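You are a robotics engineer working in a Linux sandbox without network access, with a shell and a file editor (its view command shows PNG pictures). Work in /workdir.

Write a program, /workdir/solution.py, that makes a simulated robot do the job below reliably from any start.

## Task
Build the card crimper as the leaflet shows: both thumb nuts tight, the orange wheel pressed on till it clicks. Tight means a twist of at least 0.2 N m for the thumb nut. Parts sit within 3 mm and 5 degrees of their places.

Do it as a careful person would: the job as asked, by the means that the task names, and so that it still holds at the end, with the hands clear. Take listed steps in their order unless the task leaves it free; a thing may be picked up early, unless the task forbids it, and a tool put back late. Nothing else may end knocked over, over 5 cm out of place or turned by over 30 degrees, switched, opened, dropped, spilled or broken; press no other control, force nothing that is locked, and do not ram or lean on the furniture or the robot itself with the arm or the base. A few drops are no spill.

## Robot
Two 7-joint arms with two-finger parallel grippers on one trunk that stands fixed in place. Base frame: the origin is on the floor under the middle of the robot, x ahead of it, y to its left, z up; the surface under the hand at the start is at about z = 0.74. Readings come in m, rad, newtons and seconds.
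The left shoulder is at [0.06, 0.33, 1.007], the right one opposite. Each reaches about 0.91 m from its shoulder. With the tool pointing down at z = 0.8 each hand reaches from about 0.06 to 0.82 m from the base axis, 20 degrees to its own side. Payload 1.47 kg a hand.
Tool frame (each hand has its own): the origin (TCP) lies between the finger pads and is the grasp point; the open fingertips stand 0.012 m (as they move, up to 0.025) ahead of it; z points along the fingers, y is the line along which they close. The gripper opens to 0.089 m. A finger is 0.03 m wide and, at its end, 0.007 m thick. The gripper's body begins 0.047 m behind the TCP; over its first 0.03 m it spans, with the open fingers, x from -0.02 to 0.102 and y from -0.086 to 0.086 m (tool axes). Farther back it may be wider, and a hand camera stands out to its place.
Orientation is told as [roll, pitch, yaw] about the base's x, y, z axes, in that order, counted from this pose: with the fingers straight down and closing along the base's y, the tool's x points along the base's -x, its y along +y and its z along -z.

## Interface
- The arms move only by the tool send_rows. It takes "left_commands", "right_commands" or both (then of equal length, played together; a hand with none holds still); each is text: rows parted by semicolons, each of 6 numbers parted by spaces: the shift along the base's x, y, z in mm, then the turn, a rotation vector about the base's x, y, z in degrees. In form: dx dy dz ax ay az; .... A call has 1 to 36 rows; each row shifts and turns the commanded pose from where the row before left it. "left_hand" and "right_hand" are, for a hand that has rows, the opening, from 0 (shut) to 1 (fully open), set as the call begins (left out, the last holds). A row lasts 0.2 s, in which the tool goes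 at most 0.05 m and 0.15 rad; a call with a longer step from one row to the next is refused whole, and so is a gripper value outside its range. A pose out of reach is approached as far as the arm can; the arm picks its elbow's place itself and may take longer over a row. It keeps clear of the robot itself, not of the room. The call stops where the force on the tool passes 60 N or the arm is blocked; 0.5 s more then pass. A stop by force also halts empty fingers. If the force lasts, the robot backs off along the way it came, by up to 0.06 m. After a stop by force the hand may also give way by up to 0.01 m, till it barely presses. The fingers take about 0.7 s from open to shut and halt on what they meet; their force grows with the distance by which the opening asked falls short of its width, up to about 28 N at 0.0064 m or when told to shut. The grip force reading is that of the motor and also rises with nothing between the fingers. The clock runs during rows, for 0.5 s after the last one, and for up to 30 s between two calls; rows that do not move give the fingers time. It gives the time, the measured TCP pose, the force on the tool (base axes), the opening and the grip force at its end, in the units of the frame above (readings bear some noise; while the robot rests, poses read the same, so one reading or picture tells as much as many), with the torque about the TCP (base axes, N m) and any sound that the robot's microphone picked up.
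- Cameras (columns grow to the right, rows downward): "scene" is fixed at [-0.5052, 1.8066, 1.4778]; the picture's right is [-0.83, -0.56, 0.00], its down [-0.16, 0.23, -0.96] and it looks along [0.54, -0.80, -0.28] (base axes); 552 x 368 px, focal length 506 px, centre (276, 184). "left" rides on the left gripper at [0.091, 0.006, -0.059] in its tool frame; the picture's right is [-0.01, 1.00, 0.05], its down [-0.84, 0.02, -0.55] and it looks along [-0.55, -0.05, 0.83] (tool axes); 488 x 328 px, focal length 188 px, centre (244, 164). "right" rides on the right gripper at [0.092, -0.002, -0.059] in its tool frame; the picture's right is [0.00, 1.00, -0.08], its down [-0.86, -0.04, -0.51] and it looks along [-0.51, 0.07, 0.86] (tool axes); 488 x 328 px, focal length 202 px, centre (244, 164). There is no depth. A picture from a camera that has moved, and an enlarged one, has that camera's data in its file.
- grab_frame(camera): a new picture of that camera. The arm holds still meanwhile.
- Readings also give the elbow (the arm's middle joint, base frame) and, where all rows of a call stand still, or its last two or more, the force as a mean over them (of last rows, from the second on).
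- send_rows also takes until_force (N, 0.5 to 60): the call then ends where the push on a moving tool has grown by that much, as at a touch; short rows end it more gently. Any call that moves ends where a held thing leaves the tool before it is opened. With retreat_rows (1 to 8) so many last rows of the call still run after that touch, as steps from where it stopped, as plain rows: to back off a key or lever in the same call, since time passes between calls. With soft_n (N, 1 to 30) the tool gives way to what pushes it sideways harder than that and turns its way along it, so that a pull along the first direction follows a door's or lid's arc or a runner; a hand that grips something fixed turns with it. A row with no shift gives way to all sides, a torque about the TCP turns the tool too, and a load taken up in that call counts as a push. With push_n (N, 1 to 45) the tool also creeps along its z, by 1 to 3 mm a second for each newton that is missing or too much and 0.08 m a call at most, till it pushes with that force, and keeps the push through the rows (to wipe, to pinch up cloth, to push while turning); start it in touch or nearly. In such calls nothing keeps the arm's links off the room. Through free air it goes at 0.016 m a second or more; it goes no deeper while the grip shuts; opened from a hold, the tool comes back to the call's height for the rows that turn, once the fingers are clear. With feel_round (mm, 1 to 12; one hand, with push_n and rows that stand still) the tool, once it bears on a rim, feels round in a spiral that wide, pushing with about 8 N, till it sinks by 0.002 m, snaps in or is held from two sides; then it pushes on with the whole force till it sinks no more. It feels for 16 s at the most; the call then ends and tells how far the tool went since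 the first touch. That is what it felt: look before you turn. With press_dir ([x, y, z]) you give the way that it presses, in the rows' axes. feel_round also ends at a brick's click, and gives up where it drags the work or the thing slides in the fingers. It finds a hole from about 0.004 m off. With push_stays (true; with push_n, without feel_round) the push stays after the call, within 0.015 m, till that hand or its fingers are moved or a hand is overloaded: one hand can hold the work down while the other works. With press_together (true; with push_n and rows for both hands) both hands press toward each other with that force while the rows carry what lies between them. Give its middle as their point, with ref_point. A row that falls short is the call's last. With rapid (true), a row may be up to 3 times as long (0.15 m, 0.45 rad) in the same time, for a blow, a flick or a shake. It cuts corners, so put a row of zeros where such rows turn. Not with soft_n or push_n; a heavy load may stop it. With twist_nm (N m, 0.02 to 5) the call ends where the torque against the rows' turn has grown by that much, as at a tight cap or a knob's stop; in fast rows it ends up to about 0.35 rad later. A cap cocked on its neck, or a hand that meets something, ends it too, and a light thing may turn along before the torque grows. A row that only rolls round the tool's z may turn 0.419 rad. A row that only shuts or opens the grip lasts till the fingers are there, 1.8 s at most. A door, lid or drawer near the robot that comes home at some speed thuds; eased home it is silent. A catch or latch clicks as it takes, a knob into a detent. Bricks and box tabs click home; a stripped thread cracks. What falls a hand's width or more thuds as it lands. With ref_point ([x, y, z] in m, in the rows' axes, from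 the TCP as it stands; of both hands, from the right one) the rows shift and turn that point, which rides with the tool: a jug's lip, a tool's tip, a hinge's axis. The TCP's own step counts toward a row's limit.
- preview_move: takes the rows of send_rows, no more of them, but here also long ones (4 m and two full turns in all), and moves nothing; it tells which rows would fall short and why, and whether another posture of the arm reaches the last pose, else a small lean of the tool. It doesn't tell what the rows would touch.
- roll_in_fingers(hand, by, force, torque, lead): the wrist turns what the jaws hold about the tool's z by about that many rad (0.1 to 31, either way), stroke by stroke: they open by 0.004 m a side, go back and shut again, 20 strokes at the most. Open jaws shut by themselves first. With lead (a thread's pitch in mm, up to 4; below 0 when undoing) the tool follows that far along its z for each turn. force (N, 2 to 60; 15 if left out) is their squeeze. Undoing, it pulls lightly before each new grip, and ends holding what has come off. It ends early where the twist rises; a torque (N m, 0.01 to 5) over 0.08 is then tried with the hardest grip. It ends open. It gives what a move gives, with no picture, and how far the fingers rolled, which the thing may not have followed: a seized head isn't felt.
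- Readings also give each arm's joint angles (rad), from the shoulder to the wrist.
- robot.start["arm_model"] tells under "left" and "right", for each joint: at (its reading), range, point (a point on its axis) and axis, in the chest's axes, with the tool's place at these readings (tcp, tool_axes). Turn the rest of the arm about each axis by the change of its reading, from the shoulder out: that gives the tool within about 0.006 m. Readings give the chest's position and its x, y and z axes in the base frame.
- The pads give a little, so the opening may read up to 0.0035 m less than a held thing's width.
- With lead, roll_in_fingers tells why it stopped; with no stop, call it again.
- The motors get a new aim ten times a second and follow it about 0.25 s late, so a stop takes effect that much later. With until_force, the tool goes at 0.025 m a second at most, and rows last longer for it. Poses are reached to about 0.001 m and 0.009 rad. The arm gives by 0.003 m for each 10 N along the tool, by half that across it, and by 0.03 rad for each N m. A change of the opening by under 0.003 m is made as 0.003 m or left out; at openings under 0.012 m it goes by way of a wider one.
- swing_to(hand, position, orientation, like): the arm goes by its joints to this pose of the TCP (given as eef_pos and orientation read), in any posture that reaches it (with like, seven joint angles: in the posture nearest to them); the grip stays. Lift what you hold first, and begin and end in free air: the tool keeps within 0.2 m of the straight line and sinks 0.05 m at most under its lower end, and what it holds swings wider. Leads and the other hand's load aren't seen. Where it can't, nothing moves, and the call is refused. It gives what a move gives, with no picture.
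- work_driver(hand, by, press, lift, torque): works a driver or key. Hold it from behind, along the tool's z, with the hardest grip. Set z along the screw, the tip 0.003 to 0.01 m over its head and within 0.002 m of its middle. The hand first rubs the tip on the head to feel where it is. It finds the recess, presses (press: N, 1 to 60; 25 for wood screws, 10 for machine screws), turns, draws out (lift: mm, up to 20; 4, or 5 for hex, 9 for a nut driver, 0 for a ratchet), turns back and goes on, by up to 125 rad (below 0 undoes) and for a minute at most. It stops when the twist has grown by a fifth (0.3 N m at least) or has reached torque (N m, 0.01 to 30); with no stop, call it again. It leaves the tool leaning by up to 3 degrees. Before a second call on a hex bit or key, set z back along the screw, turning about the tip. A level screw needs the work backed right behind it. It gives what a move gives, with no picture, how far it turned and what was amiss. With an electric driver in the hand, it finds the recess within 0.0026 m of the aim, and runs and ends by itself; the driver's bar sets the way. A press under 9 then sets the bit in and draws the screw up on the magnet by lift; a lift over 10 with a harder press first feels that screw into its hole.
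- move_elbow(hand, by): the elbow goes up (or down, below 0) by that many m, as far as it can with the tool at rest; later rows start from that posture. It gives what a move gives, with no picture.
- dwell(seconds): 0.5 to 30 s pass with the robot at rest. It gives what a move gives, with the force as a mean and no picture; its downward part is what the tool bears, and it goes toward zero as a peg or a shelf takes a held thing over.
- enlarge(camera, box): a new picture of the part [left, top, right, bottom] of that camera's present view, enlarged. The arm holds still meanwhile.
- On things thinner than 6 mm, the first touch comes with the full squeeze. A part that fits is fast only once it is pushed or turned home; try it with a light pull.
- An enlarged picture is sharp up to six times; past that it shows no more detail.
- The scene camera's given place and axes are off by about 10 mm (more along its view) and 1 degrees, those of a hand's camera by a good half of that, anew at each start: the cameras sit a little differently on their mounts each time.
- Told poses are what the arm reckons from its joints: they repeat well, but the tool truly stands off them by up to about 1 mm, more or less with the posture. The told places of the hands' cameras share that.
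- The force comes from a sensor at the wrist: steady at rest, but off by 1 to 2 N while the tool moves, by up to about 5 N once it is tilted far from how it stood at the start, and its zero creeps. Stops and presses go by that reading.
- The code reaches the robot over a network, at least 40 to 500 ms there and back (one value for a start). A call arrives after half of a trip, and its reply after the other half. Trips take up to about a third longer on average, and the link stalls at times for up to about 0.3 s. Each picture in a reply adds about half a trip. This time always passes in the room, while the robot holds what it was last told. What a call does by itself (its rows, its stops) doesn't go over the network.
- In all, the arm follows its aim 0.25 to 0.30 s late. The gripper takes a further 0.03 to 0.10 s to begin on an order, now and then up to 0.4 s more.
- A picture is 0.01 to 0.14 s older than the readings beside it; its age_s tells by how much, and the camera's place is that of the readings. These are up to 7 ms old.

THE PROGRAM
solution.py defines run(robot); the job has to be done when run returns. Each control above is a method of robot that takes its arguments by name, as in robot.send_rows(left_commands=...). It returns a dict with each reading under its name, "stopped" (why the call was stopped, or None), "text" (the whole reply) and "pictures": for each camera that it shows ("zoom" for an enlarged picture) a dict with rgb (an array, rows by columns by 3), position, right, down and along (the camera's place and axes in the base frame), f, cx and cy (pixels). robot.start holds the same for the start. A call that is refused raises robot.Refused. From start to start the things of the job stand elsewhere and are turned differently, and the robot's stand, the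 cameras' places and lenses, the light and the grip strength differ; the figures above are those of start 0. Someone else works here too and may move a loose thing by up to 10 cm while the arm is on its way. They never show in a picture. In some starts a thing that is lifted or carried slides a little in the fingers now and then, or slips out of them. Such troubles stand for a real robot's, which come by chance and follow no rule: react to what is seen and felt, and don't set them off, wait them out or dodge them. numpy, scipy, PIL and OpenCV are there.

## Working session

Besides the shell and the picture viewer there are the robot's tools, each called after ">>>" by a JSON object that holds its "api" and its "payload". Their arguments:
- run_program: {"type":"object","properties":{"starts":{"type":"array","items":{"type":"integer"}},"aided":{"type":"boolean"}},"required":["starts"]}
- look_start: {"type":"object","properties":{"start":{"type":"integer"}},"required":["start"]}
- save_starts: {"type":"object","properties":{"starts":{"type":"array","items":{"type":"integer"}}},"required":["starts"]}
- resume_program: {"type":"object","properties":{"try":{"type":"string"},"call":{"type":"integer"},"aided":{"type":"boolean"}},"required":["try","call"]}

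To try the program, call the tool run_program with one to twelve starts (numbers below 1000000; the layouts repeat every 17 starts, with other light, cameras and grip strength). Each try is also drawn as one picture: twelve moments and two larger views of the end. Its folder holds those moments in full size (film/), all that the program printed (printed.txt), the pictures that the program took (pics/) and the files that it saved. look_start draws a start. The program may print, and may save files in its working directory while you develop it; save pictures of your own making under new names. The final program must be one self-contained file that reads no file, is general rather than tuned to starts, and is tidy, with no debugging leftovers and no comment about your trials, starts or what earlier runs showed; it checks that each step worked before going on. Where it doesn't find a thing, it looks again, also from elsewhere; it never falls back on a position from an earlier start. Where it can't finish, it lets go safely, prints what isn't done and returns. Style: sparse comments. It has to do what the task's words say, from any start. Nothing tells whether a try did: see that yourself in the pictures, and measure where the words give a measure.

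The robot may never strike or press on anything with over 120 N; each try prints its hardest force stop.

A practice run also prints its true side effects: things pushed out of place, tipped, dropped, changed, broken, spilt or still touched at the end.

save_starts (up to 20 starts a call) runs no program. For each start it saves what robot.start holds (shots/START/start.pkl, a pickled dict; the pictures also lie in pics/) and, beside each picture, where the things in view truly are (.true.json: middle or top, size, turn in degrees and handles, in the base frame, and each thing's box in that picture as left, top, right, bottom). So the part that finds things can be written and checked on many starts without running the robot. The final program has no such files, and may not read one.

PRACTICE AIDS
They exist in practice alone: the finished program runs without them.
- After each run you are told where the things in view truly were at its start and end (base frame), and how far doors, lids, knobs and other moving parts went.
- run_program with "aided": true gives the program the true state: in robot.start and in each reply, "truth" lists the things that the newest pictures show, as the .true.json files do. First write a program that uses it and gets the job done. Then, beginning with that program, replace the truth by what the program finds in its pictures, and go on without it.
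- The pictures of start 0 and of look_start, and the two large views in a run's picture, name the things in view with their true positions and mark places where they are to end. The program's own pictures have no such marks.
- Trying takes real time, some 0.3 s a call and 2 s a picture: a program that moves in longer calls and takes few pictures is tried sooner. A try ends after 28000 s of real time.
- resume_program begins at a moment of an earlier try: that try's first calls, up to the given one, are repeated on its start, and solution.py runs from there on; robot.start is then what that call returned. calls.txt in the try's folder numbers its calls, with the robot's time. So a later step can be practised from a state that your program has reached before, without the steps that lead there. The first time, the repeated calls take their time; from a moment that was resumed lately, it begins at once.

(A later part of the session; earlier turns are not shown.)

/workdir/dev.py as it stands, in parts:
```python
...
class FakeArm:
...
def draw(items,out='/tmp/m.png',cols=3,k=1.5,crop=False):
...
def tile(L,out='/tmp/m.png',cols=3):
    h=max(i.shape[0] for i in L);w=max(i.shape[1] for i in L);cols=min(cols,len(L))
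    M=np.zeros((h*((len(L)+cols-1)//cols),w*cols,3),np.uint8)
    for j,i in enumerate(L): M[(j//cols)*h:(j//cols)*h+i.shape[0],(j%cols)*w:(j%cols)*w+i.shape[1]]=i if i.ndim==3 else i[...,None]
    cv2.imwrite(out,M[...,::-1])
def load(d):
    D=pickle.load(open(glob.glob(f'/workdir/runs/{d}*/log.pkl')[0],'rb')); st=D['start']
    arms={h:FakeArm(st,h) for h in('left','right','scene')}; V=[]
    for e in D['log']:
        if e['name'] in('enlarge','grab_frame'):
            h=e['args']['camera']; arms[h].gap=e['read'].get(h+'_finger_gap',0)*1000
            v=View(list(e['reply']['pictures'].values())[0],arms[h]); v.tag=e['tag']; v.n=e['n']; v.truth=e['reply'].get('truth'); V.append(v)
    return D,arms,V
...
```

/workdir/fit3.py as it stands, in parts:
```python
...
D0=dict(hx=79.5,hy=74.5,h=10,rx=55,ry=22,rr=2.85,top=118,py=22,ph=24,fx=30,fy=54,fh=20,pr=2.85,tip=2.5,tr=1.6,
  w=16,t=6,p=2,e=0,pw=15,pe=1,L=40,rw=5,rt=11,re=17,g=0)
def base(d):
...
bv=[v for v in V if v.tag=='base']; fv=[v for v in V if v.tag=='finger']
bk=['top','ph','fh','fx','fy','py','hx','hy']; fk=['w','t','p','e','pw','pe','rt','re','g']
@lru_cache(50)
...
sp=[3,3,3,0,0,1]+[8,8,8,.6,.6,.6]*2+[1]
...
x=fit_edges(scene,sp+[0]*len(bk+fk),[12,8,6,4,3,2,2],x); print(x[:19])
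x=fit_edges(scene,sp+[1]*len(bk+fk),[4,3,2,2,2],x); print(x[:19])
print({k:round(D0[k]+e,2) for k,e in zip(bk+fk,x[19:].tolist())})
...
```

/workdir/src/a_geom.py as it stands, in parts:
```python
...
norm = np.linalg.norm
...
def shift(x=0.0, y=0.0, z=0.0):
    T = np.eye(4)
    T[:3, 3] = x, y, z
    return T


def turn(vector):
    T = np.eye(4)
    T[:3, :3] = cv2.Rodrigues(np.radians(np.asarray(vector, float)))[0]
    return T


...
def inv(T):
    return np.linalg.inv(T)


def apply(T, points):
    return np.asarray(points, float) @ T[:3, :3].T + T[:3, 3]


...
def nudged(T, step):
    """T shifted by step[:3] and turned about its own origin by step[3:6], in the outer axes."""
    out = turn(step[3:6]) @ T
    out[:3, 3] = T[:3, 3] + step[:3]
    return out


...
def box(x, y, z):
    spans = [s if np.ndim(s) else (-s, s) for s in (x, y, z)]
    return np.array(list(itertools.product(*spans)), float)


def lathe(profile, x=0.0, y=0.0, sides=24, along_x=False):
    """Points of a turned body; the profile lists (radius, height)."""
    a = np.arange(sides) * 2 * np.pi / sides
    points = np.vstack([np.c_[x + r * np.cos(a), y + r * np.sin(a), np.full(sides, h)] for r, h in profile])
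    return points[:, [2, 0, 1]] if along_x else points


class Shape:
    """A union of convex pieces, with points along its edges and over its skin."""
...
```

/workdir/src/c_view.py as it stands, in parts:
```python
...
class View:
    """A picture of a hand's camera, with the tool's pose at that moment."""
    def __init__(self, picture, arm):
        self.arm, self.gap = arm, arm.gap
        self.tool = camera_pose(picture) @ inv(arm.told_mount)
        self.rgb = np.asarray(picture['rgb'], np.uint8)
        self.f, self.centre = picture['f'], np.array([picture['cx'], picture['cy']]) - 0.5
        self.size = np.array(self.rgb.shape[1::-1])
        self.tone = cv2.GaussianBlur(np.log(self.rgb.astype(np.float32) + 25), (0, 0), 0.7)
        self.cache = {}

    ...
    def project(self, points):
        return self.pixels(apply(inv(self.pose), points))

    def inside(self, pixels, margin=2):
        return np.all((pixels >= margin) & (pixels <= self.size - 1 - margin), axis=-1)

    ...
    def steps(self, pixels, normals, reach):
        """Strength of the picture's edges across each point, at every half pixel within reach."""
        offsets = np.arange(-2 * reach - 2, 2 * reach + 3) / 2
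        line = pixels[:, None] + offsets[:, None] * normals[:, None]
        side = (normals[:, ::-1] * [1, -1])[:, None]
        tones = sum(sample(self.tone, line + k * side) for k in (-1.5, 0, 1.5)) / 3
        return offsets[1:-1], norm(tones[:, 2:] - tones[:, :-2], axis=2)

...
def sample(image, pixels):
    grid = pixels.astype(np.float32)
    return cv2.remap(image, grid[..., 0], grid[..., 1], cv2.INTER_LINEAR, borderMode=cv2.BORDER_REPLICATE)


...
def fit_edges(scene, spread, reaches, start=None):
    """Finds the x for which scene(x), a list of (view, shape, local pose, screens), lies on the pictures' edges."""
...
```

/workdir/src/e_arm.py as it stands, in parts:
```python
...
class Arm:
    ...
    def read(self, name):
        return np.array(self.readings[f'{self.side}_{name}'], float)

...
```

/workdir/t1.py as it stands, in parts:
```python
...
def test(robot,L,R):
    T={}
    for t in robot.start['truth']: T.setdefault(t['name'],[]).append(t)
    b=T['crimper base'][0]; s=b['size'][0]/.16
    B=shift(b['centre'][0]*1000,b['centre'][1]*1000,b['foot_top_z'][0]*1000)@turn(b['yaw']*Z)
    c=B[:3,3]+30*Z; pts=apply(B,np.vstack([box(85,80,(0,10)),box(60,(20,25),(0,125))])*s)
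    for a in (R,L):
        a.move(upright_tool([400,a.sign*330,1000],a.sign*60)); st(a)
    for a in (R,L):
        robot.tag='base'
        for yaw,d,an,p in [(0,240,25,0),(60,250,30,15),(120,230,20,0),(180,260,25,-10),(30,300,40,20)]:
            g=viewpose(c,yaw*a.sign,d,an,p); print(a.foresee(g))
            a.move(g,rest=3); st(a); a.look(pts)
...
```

View /tmp/m.png

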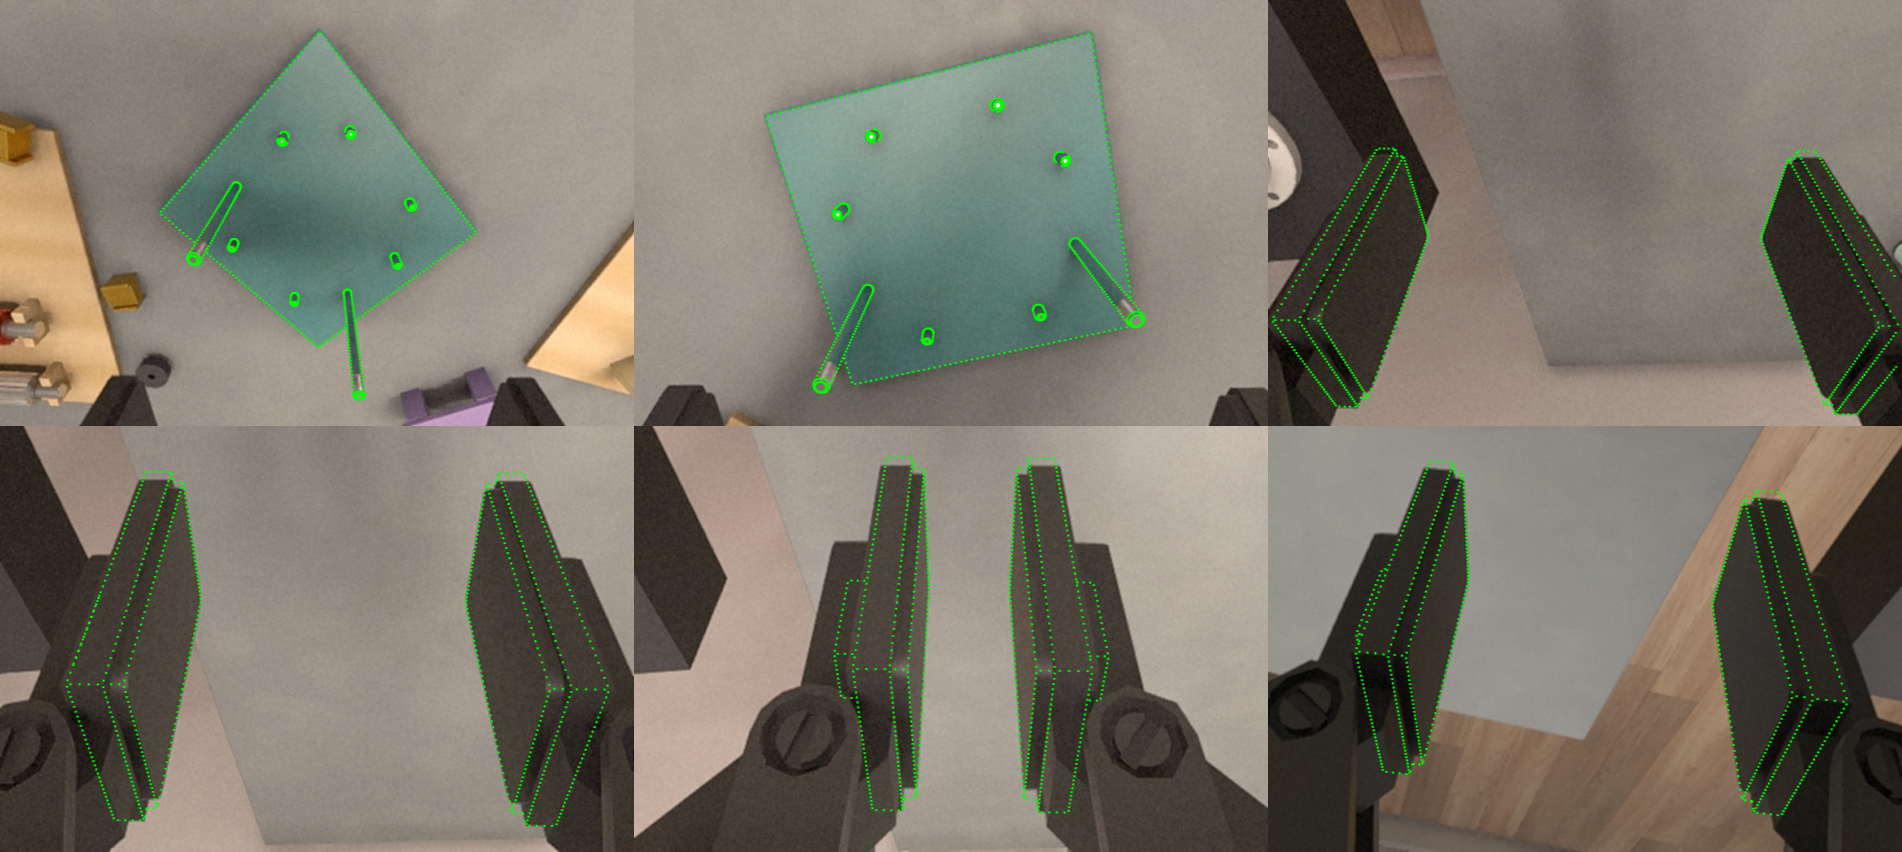

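```bash
cd /workdir; python3 - <<'E'
import json,numpy as np,collections
# nominal sizes
A=collections.defaultdict(dict)
for s in range(17):
    for c in('left','right','scene'):
        for t in json.load(open(f'shots/{s}/pics/000_{c}.true.json'))['things']:
            if 'size' in t: A[t['name']][s]=np.array(t['size'])*1000
S={s:A['crimper base'][s][0]/160 for s in range(17)}
for it in range(3):
    N={n:np.mean([v/S[s] for s,v in d.items()],0) for n,d in A.items() if 'leaf' not in n and len(d)>8}
    S={s:sum(A[n][s]@N[n] for n in N if s in A[n])/sum(N[n]@N[n] for n in N if s in A[n]) for s in S}
for n in N: print(n,N[n].round(2),np.std([v/S[s] for s,v in A[n].items()],0).round(2))
print({s:round(float(v),4) for s,v in S.items()}); print(A['crimper leaflet'])
json.dump([S[s] for s in range(17)],open('scales.json','w'))
E
sed -i "s/^def finger(d):.*/def slab(w,y,z,c): return np.vstack([box(w-c,y,z),box(w,y,(z[0]+c,z[1]-c))])\ndef finger(d): return Shape([slab(d['w'],(d['p'],d['t']),(-d['L'],d['e']),d['c']),slab(d['pw'],(d['g'],d['p']),(1-d['L'],d['e']-d['pe']),d['c2']),box(d['rw'],(d['t'],d['rt']),(-30,-d['re']))],step=1)/; s/re=17,g=0/re=7,g=0,c=1.6,c2=1.2/; s/'re','g'\]/'re','g','c','c2','rw']/" fit3.py; python3 fit3.py
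cat > fit4.py <<'E'
from dev import *
from functools import lru_cache
D,arms,V=load('008'); x=pickle.load(open('/tmp/x14.pkl','rb'))
arms['right'].mount=nudged(arms['right'].told_mount,x[6:12]); arms['left'].mount=nudged(arms['left'].told_mount,x[12:18])
s=json.load(open('scales.json'))[14]
TR={}
for t in D['start']['truth']: TR.setdefault(t['name'],[]).append(t)
def cheek(d):
    P=[box(d['t'],d['sw'],(0,d['sb']))]
    for a in(-1,1): P.append(np.vstack([box(d['t'],(a*d['sw'],a*d['w']),(0,d['h']-d['cz'])),box(d['t'],(a*(d['sw']+d['cy']),a*d['w']),(1,d['h']))]))
    return Shape(P,[(0,a*d['hy'],d['h'],d['hr'],1) for a in(-1,1)],s)
def table(d): return Shape([box(d['l'],d['w'],(d['u'],d['h']))]+[box((a*d['i'],a*d['o']),d['lw'],(0,d['u'])) for a in(-1,1)],(),s)
def bar(d): return Shape([box(d['l'],d['w'],(0,d['h']))],[(a*d['hx'],d['hy'],d['h'],d['hr'],1) for a in(-1,1)],s)
def block(d): return Shape([box(d['i'],d['cw'],(0,d['h']))]+[box((a*d['i'],a*d['o']),d['w'],(d['f'],d['h'])) for a in(-1,1)],(),s,1)
def nut(d): return Shape([lathe([(d['r'],d['u']),(d['r'],d['h'])],sides=12),lathe([(d['hub'],0),(d['hub'],d['u'])])],[(0,0,d['h'],d['hr'],1)],s,1)
def wheel(d): return Shape([lathe([(d['r'],d['u']),(d['r'],d['c']),(d['r2'],d['h'])],sides=16),lathe([(d['hub'],0),(d['hub'],d['u'])])],(),s,1)
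def cx(r,a,b): return lathe([(r,a),(r,b)],along_x=True)
def red(d): return Shape([cx(d['r'],-d['l'],d['l']),cx(d['cr'],-d['cl'],d['cl']),cx(d['ar'],-d['al'],d['al'])],(),s)
def drive(d): return Shape([cx(d['r'],-d['l'],d['l']),cx(d['cr'],-d['cl'],d['cl']),cx(d['ar'],-d['al'],d['a2']),cx(d['sr'],0,d['sl'])],(),s)
J=[('slotted cheek',1,cheek,dict(t=8,w=32,h=84,sw=7,sb=28,cz=3,cy=3,hy=22,hr=3.5)),
('feed table',1,table,dict(l=44,w=16,u=34.5,h=40.5,i=20,o=40,lw=12)),
('top bar',0,bar,dict(l=68,w=23,h=8,hx=55,hy=11,hr=3.5)),
('bearing block',0,block,dict(i=9,o=11.5,cw=6.5,w=10,f=4,h=23.6)),
('bearing block',1,block,dict(i=9,o=11.5,cw=6.5,w=10,f=4,h=23.6)),
('thumb nut',0,nut,dict(r=14,u=6,h=17,hub=8,hr=3)),
('hand wheel',0,wheel,dict(r=21,u=9,c=22,r2=18,h=25,hub=11)),
('red roller',0,red,dict(r=12.7,l=43,cr=7.5,cl=46,ar=6,al=66)),
('long drive roller',0,drive,dict(r=12.7,l=43,cr=7.5,cl=46,ar=6,al=66,a2=66,sr=4,sl=82))]
items=[]
for n,i,fn,d0 in J:
    t=TR[n][i]; vs=[v for v in V if v.tag==n+str(i)]; keys=list(d0)
    R=turn(t['yaw']*Z)
    if 'roller' in n: R=turn((t['yaw']-90)*Z)
    if n=='bearing block' and i==1: R=R@turn(90*X)
    T0=shift(*np.array(t['centre'])*1000)@R@shift(*-fn(d0).middle)
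    mk=lru_cache(50)(lambda e:fn({k:d0[k]+a for k,a in zip(keys,e)}))
    scene=lambda x:[(v,mk(tuple(x[6:])),inv(v.pose)@nudged(T0,x[:6]),[]) for v in vs]
    x=fit_edges(scene,[2,2,1,0,0,3]+[0]*len(keys),[10,8,6,4,3])
    x=fit_edges(scene,[2,2,.3,0,0,3]+[1]*len(keys),[6,5,4,3,2,2],x)
    print(n,x[:6],{k:round(d0[k]+e,2) for k,e in zip(keys,x[6:].tolist())}); items+=scene(x)
draw(items,cols=5,k=1.1,crop=True)
E
python3 fit4.py
```

```text
crimper base [159.98 149.97 117.99] [0.23 0.25 0.27]
slotted cheek [16.02 63.95 83.92] [0.23 0.22 0.25]
bearing block [22.59 19.93 23.59] [0.24 0.29 0.24]
feed table [87.94 31.97 40.48] [0.31 0.3  0.34]
long drive roller [ 26.03  26.03 147.93] [0.28 0.28 0.19]
red roller [ 26.03  26.03 132.03] [0.28 0.28 0.26]
top bar [135.93  45.95   8.04] [0.32 0.28 0.37]
thumb nut [27.89 27.89 17.01] [0.26 0.26 0.24]
hand wheel [42.11 42.11 25.04] [0.21 0.21 0.29]
peg board [210.07 240.07  20.89] [0.23 0.28 0.28]
roller board [210.14 240.01  30.86] [0.21 0.26 0.31]
{0: 1.0484, 1: 1.0506, 2: 1.0696, 3: 1.0144, 4: 1.0625, 5: 1.0467, 6: 0.9672, 7: 0.9514, 8: 1.0002, 9: 0.9443, 10: 0.9324, 11: 1.0749, 12: 0.9816, 13: 1.0671, 14: 0.9264, 15: 1.0617, 16: 0.9715}
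{8: array([420., 193., 265.])}
[ 0.39 -0.5  -0.4   0.    0.    0.35 -3.11 -2.94 -2.04 -0.22  0.83 -0.2  -1.32 -2.28 -4.09 -0.05 -0.01  0.02  0.52]
[ 0.31 -0.5  -0.64  0.    0.    0.38 -3.23 -3.07 -1.37 -0.24  0.81 -0.22 -1.28 -2.5  -2.99 -0.09 -0.09 -0.03  0.34]
[ 0.35 -0.5   0.51  0.    0.    0.28 -2.99 -3.07 -1.56 -0.26  0.71 -0.21 -1.01 -2.4  -3.13 -0.11 -0.22  0.06  0.73]
{'top': 116.51, 'ph': 25.06, 'fh': 20.81, 'fx': 30.07, 'fy': 53.14, 'py': 22.09, 'hx': 78.75, 'hy': 73.84, 'w': 16.16, 't': 6.88, 'p': 1.95, 'e': -1.3, 'pw': 14.5, 'pe': 0.46, 'rt': 11.28, 're': 6.87, 'g': 0.14, 'c': 1.91, 'c2': 1.65, 'rw': 4.71}
slotted cheek [ 0.39  0.26 -0.17  0.    0.   -0.03] {'t': 8.08, 'w': 31.9, 'h': 83.25, 'sw': 6.42, 'sb': 27.75, 'cz': 3.06, 'cy': 1.83, 'hy': 22.05, 'hr': 3.1}
feed table [-0.04  0.85 -0.05  0.    0.   -0.49] {'l': 44.53, 'w': 15.75, 'u': 34.2, 'h': 39.88, 'i': 20.15, 'o': 40.67, 'lw': 13.82}
top bar [-0.49 -0.03 -0.18  0.    0.    0.03] {'l': 68.02, 'w': 22.95, 'h': 6.96, 'hx': 55.12, 'hy': 11.07, 'hr': 2.91}Traceback (most recent call last):
  File "/workdir/fit4.py", line 39, in <module>
    x=fit_edges(scene,[2,2,.3,0,0,3]+[1]*len(keys),[6,5,4,3,2,2],x)
  File "/workdir/src/c_view.py", line 91, in fit_edges
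    moved = [view.pixels(apply(v[i][2], v[i][1].edge[index])) for v in varied]
                                        ~~~~~~~~~~~~^^^^^^^
IndexError: index 394 is out of bounds for axis 0 with size 394
```

View /tmp/m.png

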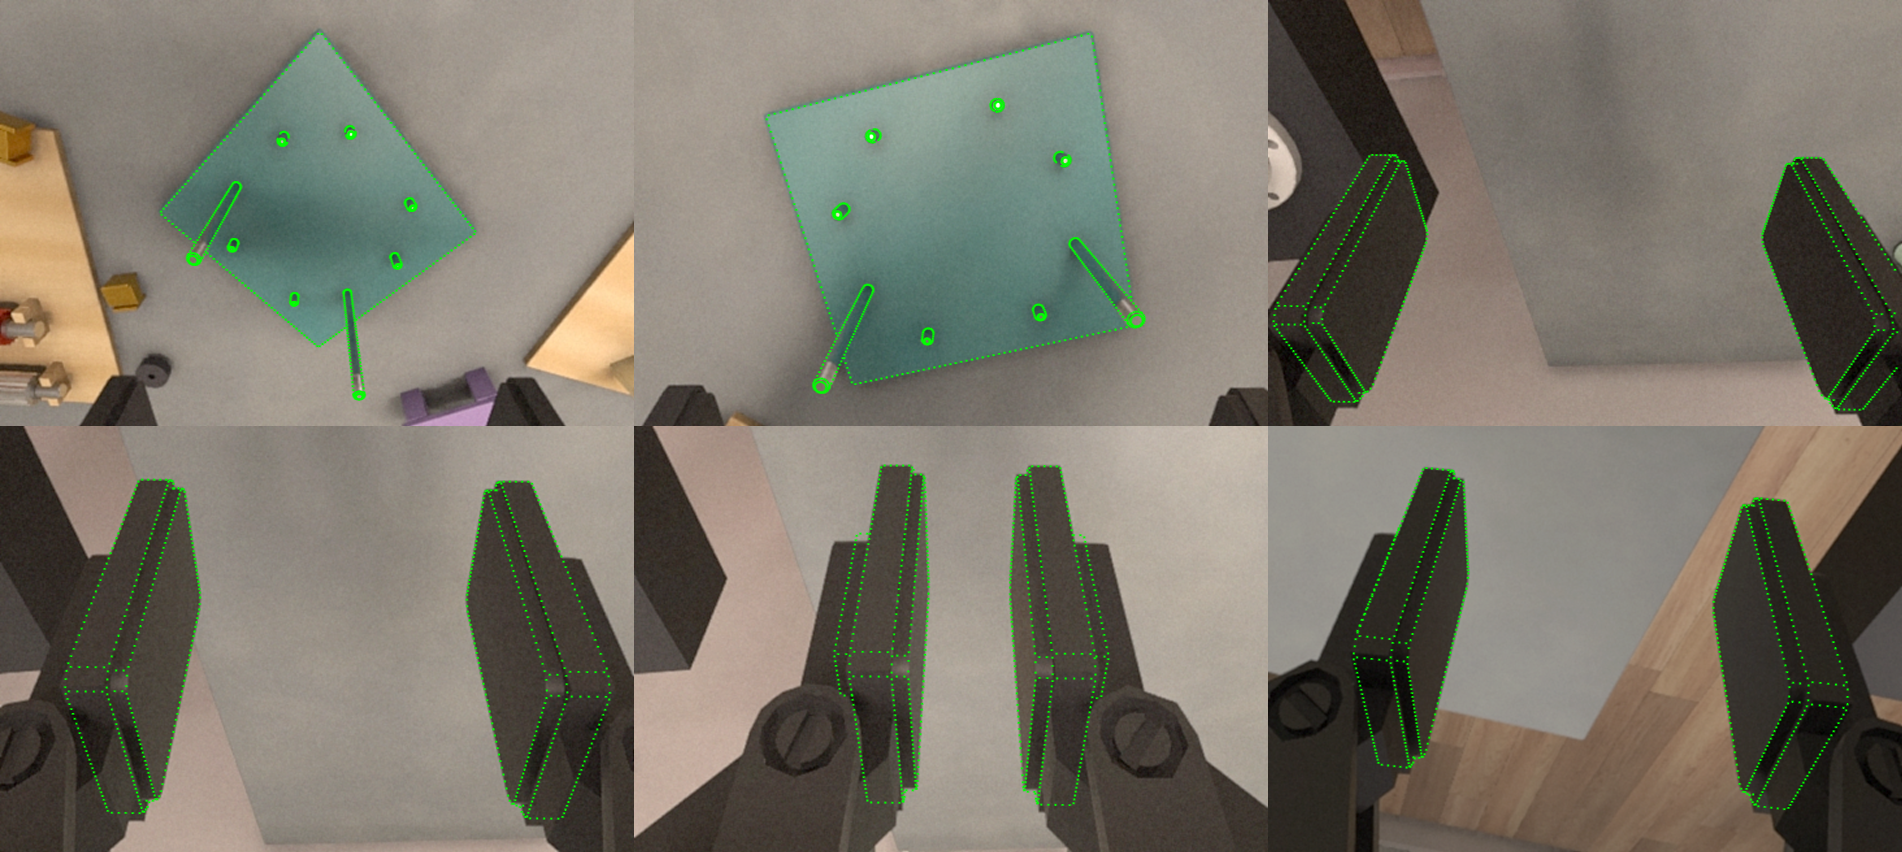

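```bash
cd /workdir; python3 - <<'E'
import re,json,numpy as np
s=open('src/c_view.py').read()
s=s.replace("cv2.GaussianBlur(np.log(self.rgb.astype(np.float32) + 25), (0, 0), 0.7)","cv2.GaussianBlur(self.rgb.astype(np.float32), (0, 0), 0.7)")
s=s.replace("return offsets[1:-1], norm(tones[:, 2:] - tones[:, :-2], axis=2)","return offsets[1:-1], norm(tones[:, 2:] - tones[:, :-2], axis=2) / (tones.mean((1, 2))[:, None] + 25)")
open('src/c_view.py','w').write(s)
S=json.load(open('scales.json')); Zs=[]
for k in range(17):
    T=json.load(open(f'shots/{k}/pics/000_right.true.json'))['things']; z=[]
    H={'crimper base':(0,118),'slotted cheek':(9,93),'top bar':(21,29),'peg board':(0,21),'roller board':(0,31)}
    for t in T:
        if t['name'] in H:
            a,b=H[t['name']]; z+=[t['foot_top_z'][0]*1000-a*S[k],t['foot_top_z'][1]*1000-b*S[k],t['centre'][2]*1000-(a+b)/2*S[k]]
    Zs.append(round(float(np.mean(z)),2))
print(Zs); json.dump(Zs,open('tablez.json','w'))
s=open('fit3.py').read()
s=s.replace("rt=11,re=7","rt=14.5,re=8.5").replace("t=6,p=2,e=0","t=7,p=2,e=-1").replace("0.925+","0.9264+").replace("745.3","json.load(open('tablez.json'))[14]")
s=s.replace("x=fit_edges(scene,sp+[1]*len(bk+fk)","sp[2]=sp[18]=0; x[2]=x[18]=0\nx=fit_edges(scene,sp+[1]*len(bk+fk)")
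open('fit3.py','w').write(s)
s=open('fit4.py').read()
s=s.replace("    x=fit_edges(scene,[2,2,.3,0,0,3]+[1]*len(keys),[6,5,4,3,2,2],x)","""    for rr in [6,5,4,3,2,2]:
        try: x=fit_edges(scene,[2,2,.1,0,0,3]+[1]*len(keys),[rr],x)
        except IndexError: x[6:]+=0.01""")
open('fit4.py','w').write(s)
E
python3 fit3.py; python3 fit4.py
```

```text
[740.23, 740.82, 741.65, 737.87, 735.44, 731.74, 731.19, 743.66, 736.09, 730.96, 746.06, 743.24, 730.98, 745.46, 745.32, 735.82, 749.49]
[ 0.4  -0.49 -0.21  0.    0.    0.33 -3.14 -2.89 -2.21 -0.22  0.84 -0.18 -1.41 -2.36 -4.27 -0.07  0.01  0.03  0.36]
[ 0.29 -0.5  -0.71  0.    0.    0.32 -3.14 -3.   -1.48 -0.25  0.81 -0.17 -1.2  -2.45 -3.   -0.11 -0.09  0.03  0.26]
[ 0.32 -0.5   0.    0.    0.    0.31 -3.23 -3.04 -1.39 -0.26  0.76 -0.18 -1.29 -2.45 -2.94 -0.12 -0.16  0.04  0.  ]
{'top': 117.68, 'ph': 25.73, 'fh': 21.23, 'fx': 30.26, 'fy': 53.47, 'py': 22.26, 'hx': 79.31, 'hy': 74.34, 'w': 15.77, 't': 7.04, 'p': 2.05, 'e': -1.24, 'pw': 14.55, 'pe': 0.36, 'rt': 14.74, 're': 9.27, 'g': 0.06, 'c': 1.39, 'c2': 1.76, 'rw': 5.35}
slotted cheek [ 0.37  0.29 -0.01  0.    0.   -0.04] {'t': 8.01, 'w': 31.93, 'h': 82.85, 'sw': 6.39, 'sb': 28.02, 'cz': 3.06, 'cy': 1.96, 'hy': 22.02, 'hr': 3.25}
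feed table [-0.07  0.79 -0.01  0.    0.   -0.45] {'l': 44.43, 'w': 15.71, 'u': 33.99, 'h': 39.68, 'i': 20.09, 'o': 40.75, 'lw': 13.83}
top bar [-0.49 -0.   -0.04  0.    0.    0.07] {'l': 68.0, 'w': 22.98, 'h': 6.7, 'hx': 55.14, 'hy': 11.09, 'hr': 3.14}
bearing block [ 0.29 -0.47 -0.03  0.    0.   -0.28] {'i': 8.39, 'o': 11.24, 'cw': 6.05, 'w': 9.93, 'f': 2.93, 'h': 22.65}
bearing block [ 0.74  0.28 -0.05  0.    0.    0.49] {'i': 8.45, 'o': 11.3, 'cw': 5.72, 'w': 8.79, 'f': 3.65, 'h': 23.38}
thumb nut [ 0.3   0.15 -0.    0.    0.    0.7 ] {'r': 14.01, 'u': 5.76, 'h': 16.91, 'hub': 8.0, 'hr': 3.25}
hand wheel [-0.11  0.28 -0.01  0.    0.   -0.68] {'r': 21.09, 'u': 7.77, 'c': 21.94, 'r2': 18.02, 'h': 24.92, 'hub': 11.0}
red roller [-0.    0.1  -0.07  0.    0.   -0.47] {'r': 13.55, 'l': 42.86, 'cr': 7.86, 'cl': 46.17, 'ar': 5.9, 'al': 65.67}
long drive roller [ 0.71 -0.12 -0.04  0.    0.   -0.45] {'r': 13.6, 'l': 43.05, 'cr': 7.89, 'cl': 46.25, 'ar': 5.94, 'al': 65.89, 'a2': 66.2, 'sr': 3.93, 'sl': 81.82}
```

View /tmp/m.png

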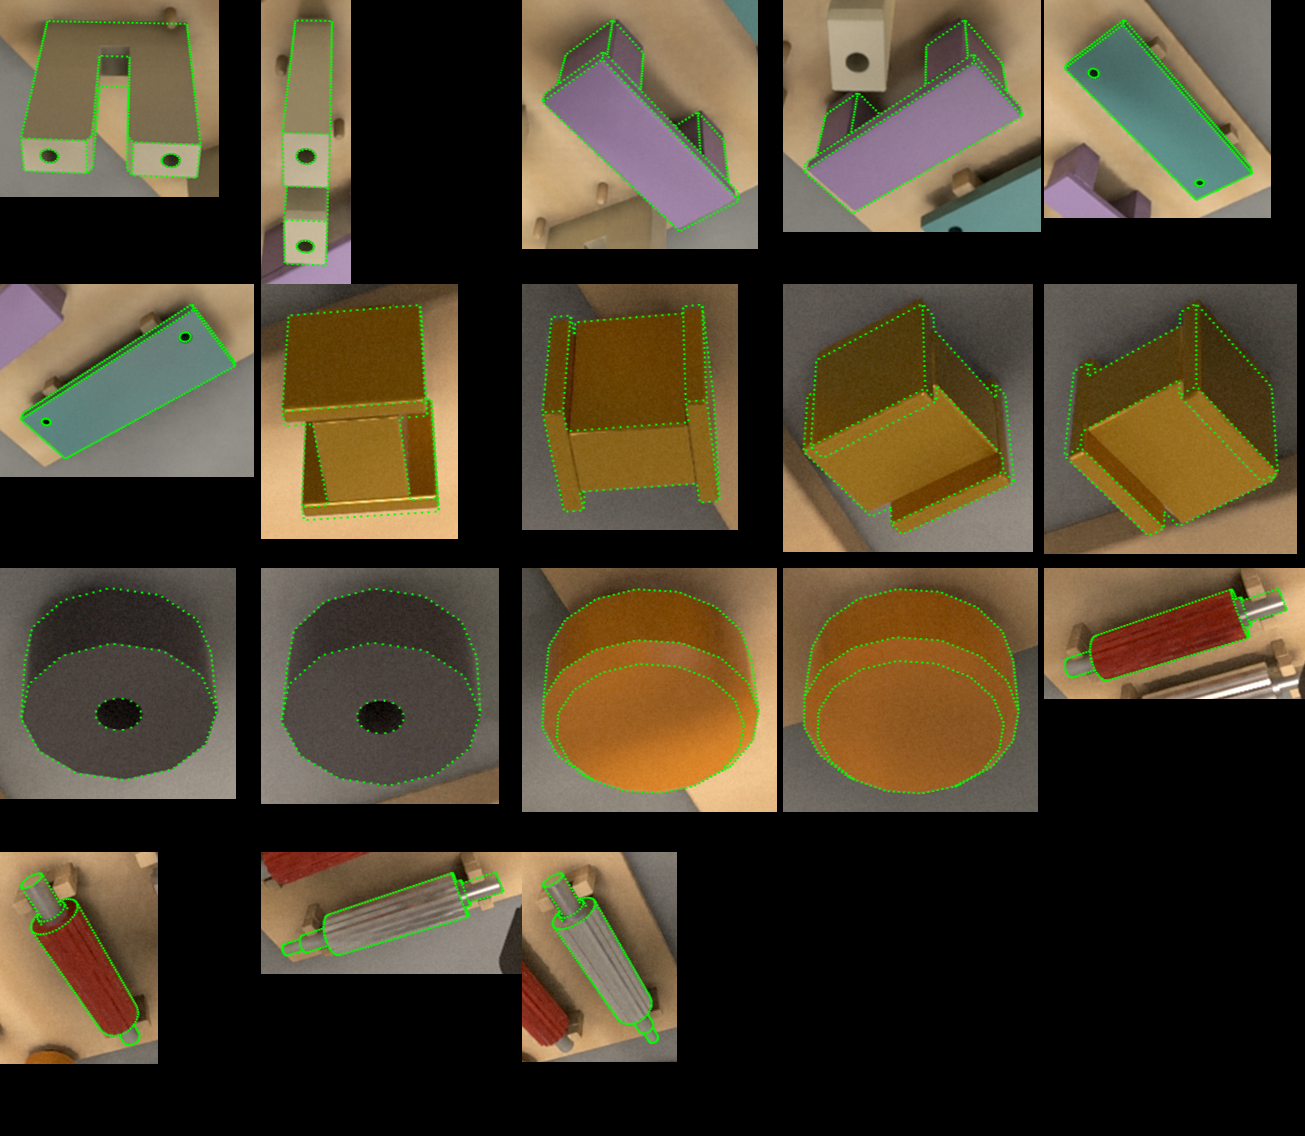

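>>> {"api": "save_starts", "payload": {"starts": [100,101,102,103,104,105,106,107,108,109,110,111,112,113,114,115,116,117,118,119]}}

```text
shots/100: start.pkl, pics/000_scene.true.json, pics/000_right.true.json, pics/000_left.true.json
shots/101: start.pkl, pics/000_scene.true.json, pics/000_right.true.json, pics/000_left.true.json
shots/102: start.pkl, pics/000_scene.true.json, pics/000_right.true.json, pics/000_left.true.json
shots/103: start.pkl, pics/000_scene.true.json, pics/000_right.true.json, pics/000_left.true.json
shots/104: start.pkl, pics/000_scene.true.json, pics/000_right.true.json, pics/000_left.true.json
shots/105: start.pkl, pics/000_scene.true.json, pics/000_right.true.json, pics/000_left.true.json
shots/106: start.pkl, pics/000_scene.true.json, pics/000_right.true.json, pics/000_left.true.json
shots/107: start.pkl, pics/000_scene.true.json, pics/000_right.true.json, pics/000_left.true.json
shots/108: start.pkl, pics/000_scene.true.json, pics/000_right.true.json, pics/000_left.true.json
shots/109: start.pkl, pics/000_scene.true.json, pics/000_right.true.json, pics/000_left.true.json
shots/110: start.pkl, pics/000_scene.true.json, pics/000_right.true.json, pics/000_left.true.json
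shots/111: start.pkl, pics/000_scene.true.json, pics/000_right.true.json, pics/000_left.true.json
shots/112: start.pkl, pics/000_scene.true.json, pics/000_right.true.json, pics/000_left.true.json
shots/113: start.pkl, pics/000_scene.true.json, pics/000_right.true.json, pics/000_left.true.json
shots/114: start.pkl, pics/000_scene.true.json, pics/000_right.true.json, pics/000_left.true.json
shots/115: start.pkl, pics/000_scene.true.json, pics/000_right.true.json, pics/000_left.true.json
shots/116: start.pkl, pics/000_scene.true.json, pics/000_right.true.json, pics/000_left.true.json
shots/117: start.pkl, pics/000_scene.true.json, pics/000_right.true.json, pics/000_left.true.json
shots/118: start.pkl, pics/000_scene.true.json, pics/000_right.true.json, pics/000_left.true.json
shots/119: start.pkl, pics/000_scene.true.json, pics/000_right.true.json, pics/000_left.true.json
```

>>> {"api": "save_starts", "payload": {"starts": [120,121,122,123,124,125,126,127,128,129,130,131,132,133,134,135,136,137,138,139]}}

```text
shots/120: start.pkl, pics/000_scene.true.json, pics/000_right.true.json, pics/000_left.true.json
shots/121: start.pkl, pics/000_scene.true.json, pics/000_right.true.json, pics/000_left.true.json
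shots/122: start.pkl, pics/000_scene.true.json, pics/000_right.true.json, pics/000_left.true.json
shots/123: start.pkl, pics/000_scene.true.json, pics/000_right.true.json, pics/000_left.true.json
shots/124: start.pkl, pics/000_scene.true.json, pics/000_right.true.json, pics/000_left.true.json
shots/125: start.pkl, pics/000_scene.true.json, pics/000_right.true.json, pics/000_left.true.json
shots/126: start.pkl, pics/000_scene.true.json, pics/000_right.true.json, pics/000_left.true.json
shots/127: start.pkl, pics/000_scene.true.json, pics/000_right.true.json, pics/000_left.true.json
shots/128: start.pkl, pics/000_scene.true.json, pics/000_right.true.json, pics/000_left.true.json
shots/129: start.pkl, pics/000_scene.true.json, pics/000_right.true.json, pics/000_left.true.json
shots/130: start.pkl, pics/000_scene.true.json, pics/000_right.true.json, pics/000_left.true.json
shots/131: start.pkl, pics/000_scene.true.json, pics/000_right.true.json, pics/000_left.true.json
shots/132: start.pkl, pics/000_scene.true.json, pics/000_right.true.json, pics/000_left.true.json
shots/133: start.pkl, pics/000_scene.true.json, pics/000_right.true.json, pics/000_left.true.json
shots/134: start.pkl, pics/000_scene.true.json, pics/000_right.true.json, pics/000_left.true.json
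shots/135: start.pkl, pics/000_scene.true.json, pics/000_right.true.json, pics/000_left.true.json
shots/136: start.pkl, pics/000_scene.true.json, pics/000_right.true.json, pics/000_left.true.json
shots/137: start.pkl, pics/000_scene.true.json, pics/000_right.true.json, pics/000_left.true.json
shots/138: start.pkl, pics/000_scene.true.json, pics/000_right.true.json, pics/000_left.true.json
shots/139: start.pkl, pics/000_scene.true.json, pics/000_right.true.json, pics/000_left.true.json
```

```bash
cd /workdir
cat > src/b_parts.py <<'E'
# ---------------------------------------------------------------- the kit, at its middle size
# The crimper's x runs along the rollers toward the wheel, its y toward the rods, its z up from the table.

SIDES = (-1, 1)


def pin(x, y, top):
    return lathe([(2.85, 10), (2.85, top - 2.5), (1.6, top)], x, y, 16)


def axle(radius, start, end):
    return lathe([(radius, start), (radius, end)], along_x=True)


def prong(side):
    return np.vstack([box(8, (6.4 * side, 32 * side), (0, 81)), box(8, (8.4 * side, 32 * side), (1, 84))])


ROLLER = [axle(13.5, -43, 43), axle(7.9, -46.2, 46.2), axle(5.95, -66, 66)]
PIECES = {
    'base': [box(79.4, 74.4, (0.5, 9.6))]
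            + [lathe([(2.85, 10), (2.85, 117), (2.05, 118)], 55 * a, 22) for a in SIDES]
            + [pin(55 * a, -22, 25.5) for a in SIDES] + [pin(30 * a, 53.3 * b, 21.3) for a in SIDES for b in SIDES],
    'cheek': [box(8, 6.4, (0, 23.6)), prong(-1), prong(1)],
    'drive roller': ROLLER + [axle(3.95, 0, 82)],
    'red roller': ROLLER,
    'block': [box(8.45, 6, (0, 23.5))] + [box((8.45 * a, 11.25 * a), 9.9, (3.3, 23.5)) for a in SIDES],
    'feed table': [box(43.8, 15.8, (34.6, 40.3))] + [box((20 * a, 40 * a), 13.8, (0, 34.6)) for a in SIDES],
    'top bar': [box(68, 23, (0, 8))],
    'nut': [lathe([(14, 6), (14, 17)], sides=12), lathe([(8, 0), (8, 6)], sides=16)],
    'wheel': [lathe([(21, 8), (21, 22), (18, 25)], sides=16), lathe([(11, 0), (11, 8)], sides=16)],
    'board': [box(105, 120, (0, 9))],
    'cradles': [box((50 * a, 62 * a), 15, (-20, 4)) for a in SIDES],
}
HOLES = {
    'cheek': [(0, 22 * a, z, 3.25, up) for a in SIDES for z, up in ((84, 1), (0, -1))],
    'top bar': [(55 * a, 11, z, 3.2, up) for a in SIDES for z, up in ((8, 1), (0, -1))],
    'nut': [(0, 0, 17, 3.25, 1), (0, 0, 0, 3.25, -1)],
}


def kit_shapes(scale):
    return {kind: Shape(pieces, HOLES.get(kind, ()), scale, max(1.0, np.ptp(pieces[0], axis=0).max() / 50))
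            for kind, pieces in PIECES.items()}


# ---------------------------------------------------------------- the gripper

def slab(x, y, z, corner):
    return np.vstack([box(x - corner, y, z), box(x, y, (z[0] + corner, z[1] - corner))])


FINGERTIP = [slab(15.8, (2, 7), (-39, 0), 1.4), slab(14.55, (0.05, 2), (-38, -0.4), 1.7), box(5.4, (7, 14.7), (-39, -8))]
PAD = Shape(FINGERTIP, step=1.0)
FINGER = Shape(FINGERTIP + [np.vstack([box(12, (4, 19), (-50, -38)), box(12, (6, 41), (-85, -62))])], step=3.0)
PALM = Shape([np.vstack([box(20, 48, (-77, -47)), box(38, 50, (-150, -100))]), box((-57, -30), 18, (-125, -85)),
              box((80, 112), 16, (-84, -47)), np.vstack([box((90, 100), 5, (-80, -70)), box((30, 40), 5, (-135, -120))]),
              lathe([(42, -290), (42, -150)], sides=12)], step=8.0)


def tip(gap):
    """How far the fingertips stand ahead of the TCP."""
    return np.sqrt(55 ** 2 - (gap / 2 - 9) ** 2) - 31.1


def finger_poses(gap):
    return [turn(a * Z) @ shift(0, gap / 2, tip(gap)) for a in (0, 180)]


E
cat > col1.py <<'E'
from dev import *
NAME={'crimper base':'base','slotted cheek':'cheek','bearing block':'block','feed table':'feed table','long drive roller':'drive roller','red roller':'red roller','top bar':'top bar','thumb nut':'nut','hand wheel':'wheel','roller board':'board','green tea towel':'towel'}
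import collections
C=collections.defaultdict(list)
for d in glob.glob('shots/*'):
    st=pickle.load(open(d+'/start.pkl','rb'))
    for h in('left','right'):
        v=View(st['pictures'][h],FakeArm(st,h)); T=json.load(open(f'{d}/pics/000_{h}.true.json'))['things']
        g=np.array([[x,y,740] for x in range(280,460,20) for y in range(-400,500,20)]); p=v.project(g); p=p[v.inside(p)]
        if len(p)<20: continue
        ref=np.median(sample(v.tone,p[None])[0],0); C['ref'].append(np.log(ref+10)-np.log(128))
        for t in T:
            if t['name'] not in NAME or 'box' not in t: continue
            n=NAME[t['name']]; c=np.array(t['centre'])*1000
            if n!='towel': c[2]=t['foot_top_z'][1]*1000-2
            if n=='base': c[2]=t['foot_top_z'][0]*1000+10
            if n=='board': c[2]=t['foot_top_z'][0]*1000+10; c[0]-=30
            if n=='cheek': c+=turn(t['yaw']*Z)[:3,1]*14
            if n in('nut','block','red roller','drive roller'): c[2]-=8
            p=v.project(c[None]); l=apply(inv(v.tool),c)-[91,0,-59]
            if not v.inside(p,8)[0] or -l[0]/l[2]>0.85 or abs(l[1]/l[2])>.7: continue
            C[n].append(np.log(sample(v.tone,p[None])[0,0]+10)-np.log(ref+10))
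for n,L in C.items():
    L=np.array(L); F=np.c_[L[:,0]-L[:,1],L[:,2]-L[:,1],L[:,1]]
    print(n.ljust(13),len(L),'r-g',np.percentile(F[:,0],[2,15,50,85,98]),'b-g',np.percentile(F[:,1],[2,15,50,85,98]),'g',np.percentile(F[:,2],[2,15,50,85,98]))
M=[];F=[]
for d in glob.glob('shots/*'):
    st=pickle.load(open(d+'/start.pkl','rb'))
    for h in('left','right'):
        m=FakeArm(st,h).told_mount; M.append(np.r_[m[:3,3],np.degrees(np.arctan2(-m[0,2],m[2,2])),np.degrees(m[1,2]),st['pictures'][h]['f'],np.array(st[h+'_eef_pos'])*1000,st[h+'_joint angles']])
print(np.min(M,0),np.max(M,0),sep='\n')
E
python3 col1.py
```

```text
ref           127 r-g [-0.09 -0.04  0.02  0.06  0.11] b-g [-0.09 -0.04  0.02  0.08  0.13] g [-0.41 -0.3  -0.15 -0.04  0.12]
top bar       60 r-g [-0.54 -0.49 -0.44 -0.39 -0.34] b-g [-0.08 -0.06 -0.03 -0.01  0.02] g [0.04 0.13 0.23 0.31 0.4 ]
base          66 r-g [-0.53 -0.51 -0.46 -0.41 -0.31] b-g [-0.08 -0.06 -0.03  0.    0.01] g [-0.04  0.    0.11  0.25  0.3 ]
feed table    28 r-g [0.13 0.15 0.18 0.2  0.21] b-g [0.22 0.26 0.27 0.3  0.32] g [-0.47  0.12  0.22  0.34  0.47]
block         57 r-g [0.16 0.22 0.27 0.32 0.45] b-g [-1.2  -0.98 -0.81 -0.65 -0.3 ] g [-0.55 -0.32 -0.1   0.13  0.25]
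red roller    6 r-g [0.92 0.93 1.1  1.26 1.29] b-g [-0.53 -0.26 -0.1   0.02  0.02] g [-1.36 -1.26 -1.13 -0.84 -0.62]
nut           58 r-g [0.01 0.02 0.04 0.07 0.18] b-g [-0.24 -0.04 -0.01  0.01  0.03] g [-1.02 -0.83 -0.63 -0.46 -0.22]
wheel         22 r-g [0.43 0.46 0.5  0.56 0.61] b-g [-1.36 -1.16 -0.79 -0.61 -0.56] g [-0.1   0.01  0.09  0.22  0.25]
board         24 r-g [0.13 0.15 0.17 0.19 0.21] b-g [-0.33 -0.31 -0.3  -0.26 -0.24] g [0.15 0.28 0.38 0.48 0.55]
[  83.1    -7.92  -62.48   26.19   -3.96  173.6   297.6  -609.    978.1    -1.63   -0.92   -1.44    1.61   -0.78    1.12   -2.9 ]
[  96.81    7.01  -55.39   36.25    4.05  220.4   608.1   673.9  1163.9     2.04    0.56    1.23    2.35    0.39    1.73    2.87]
```

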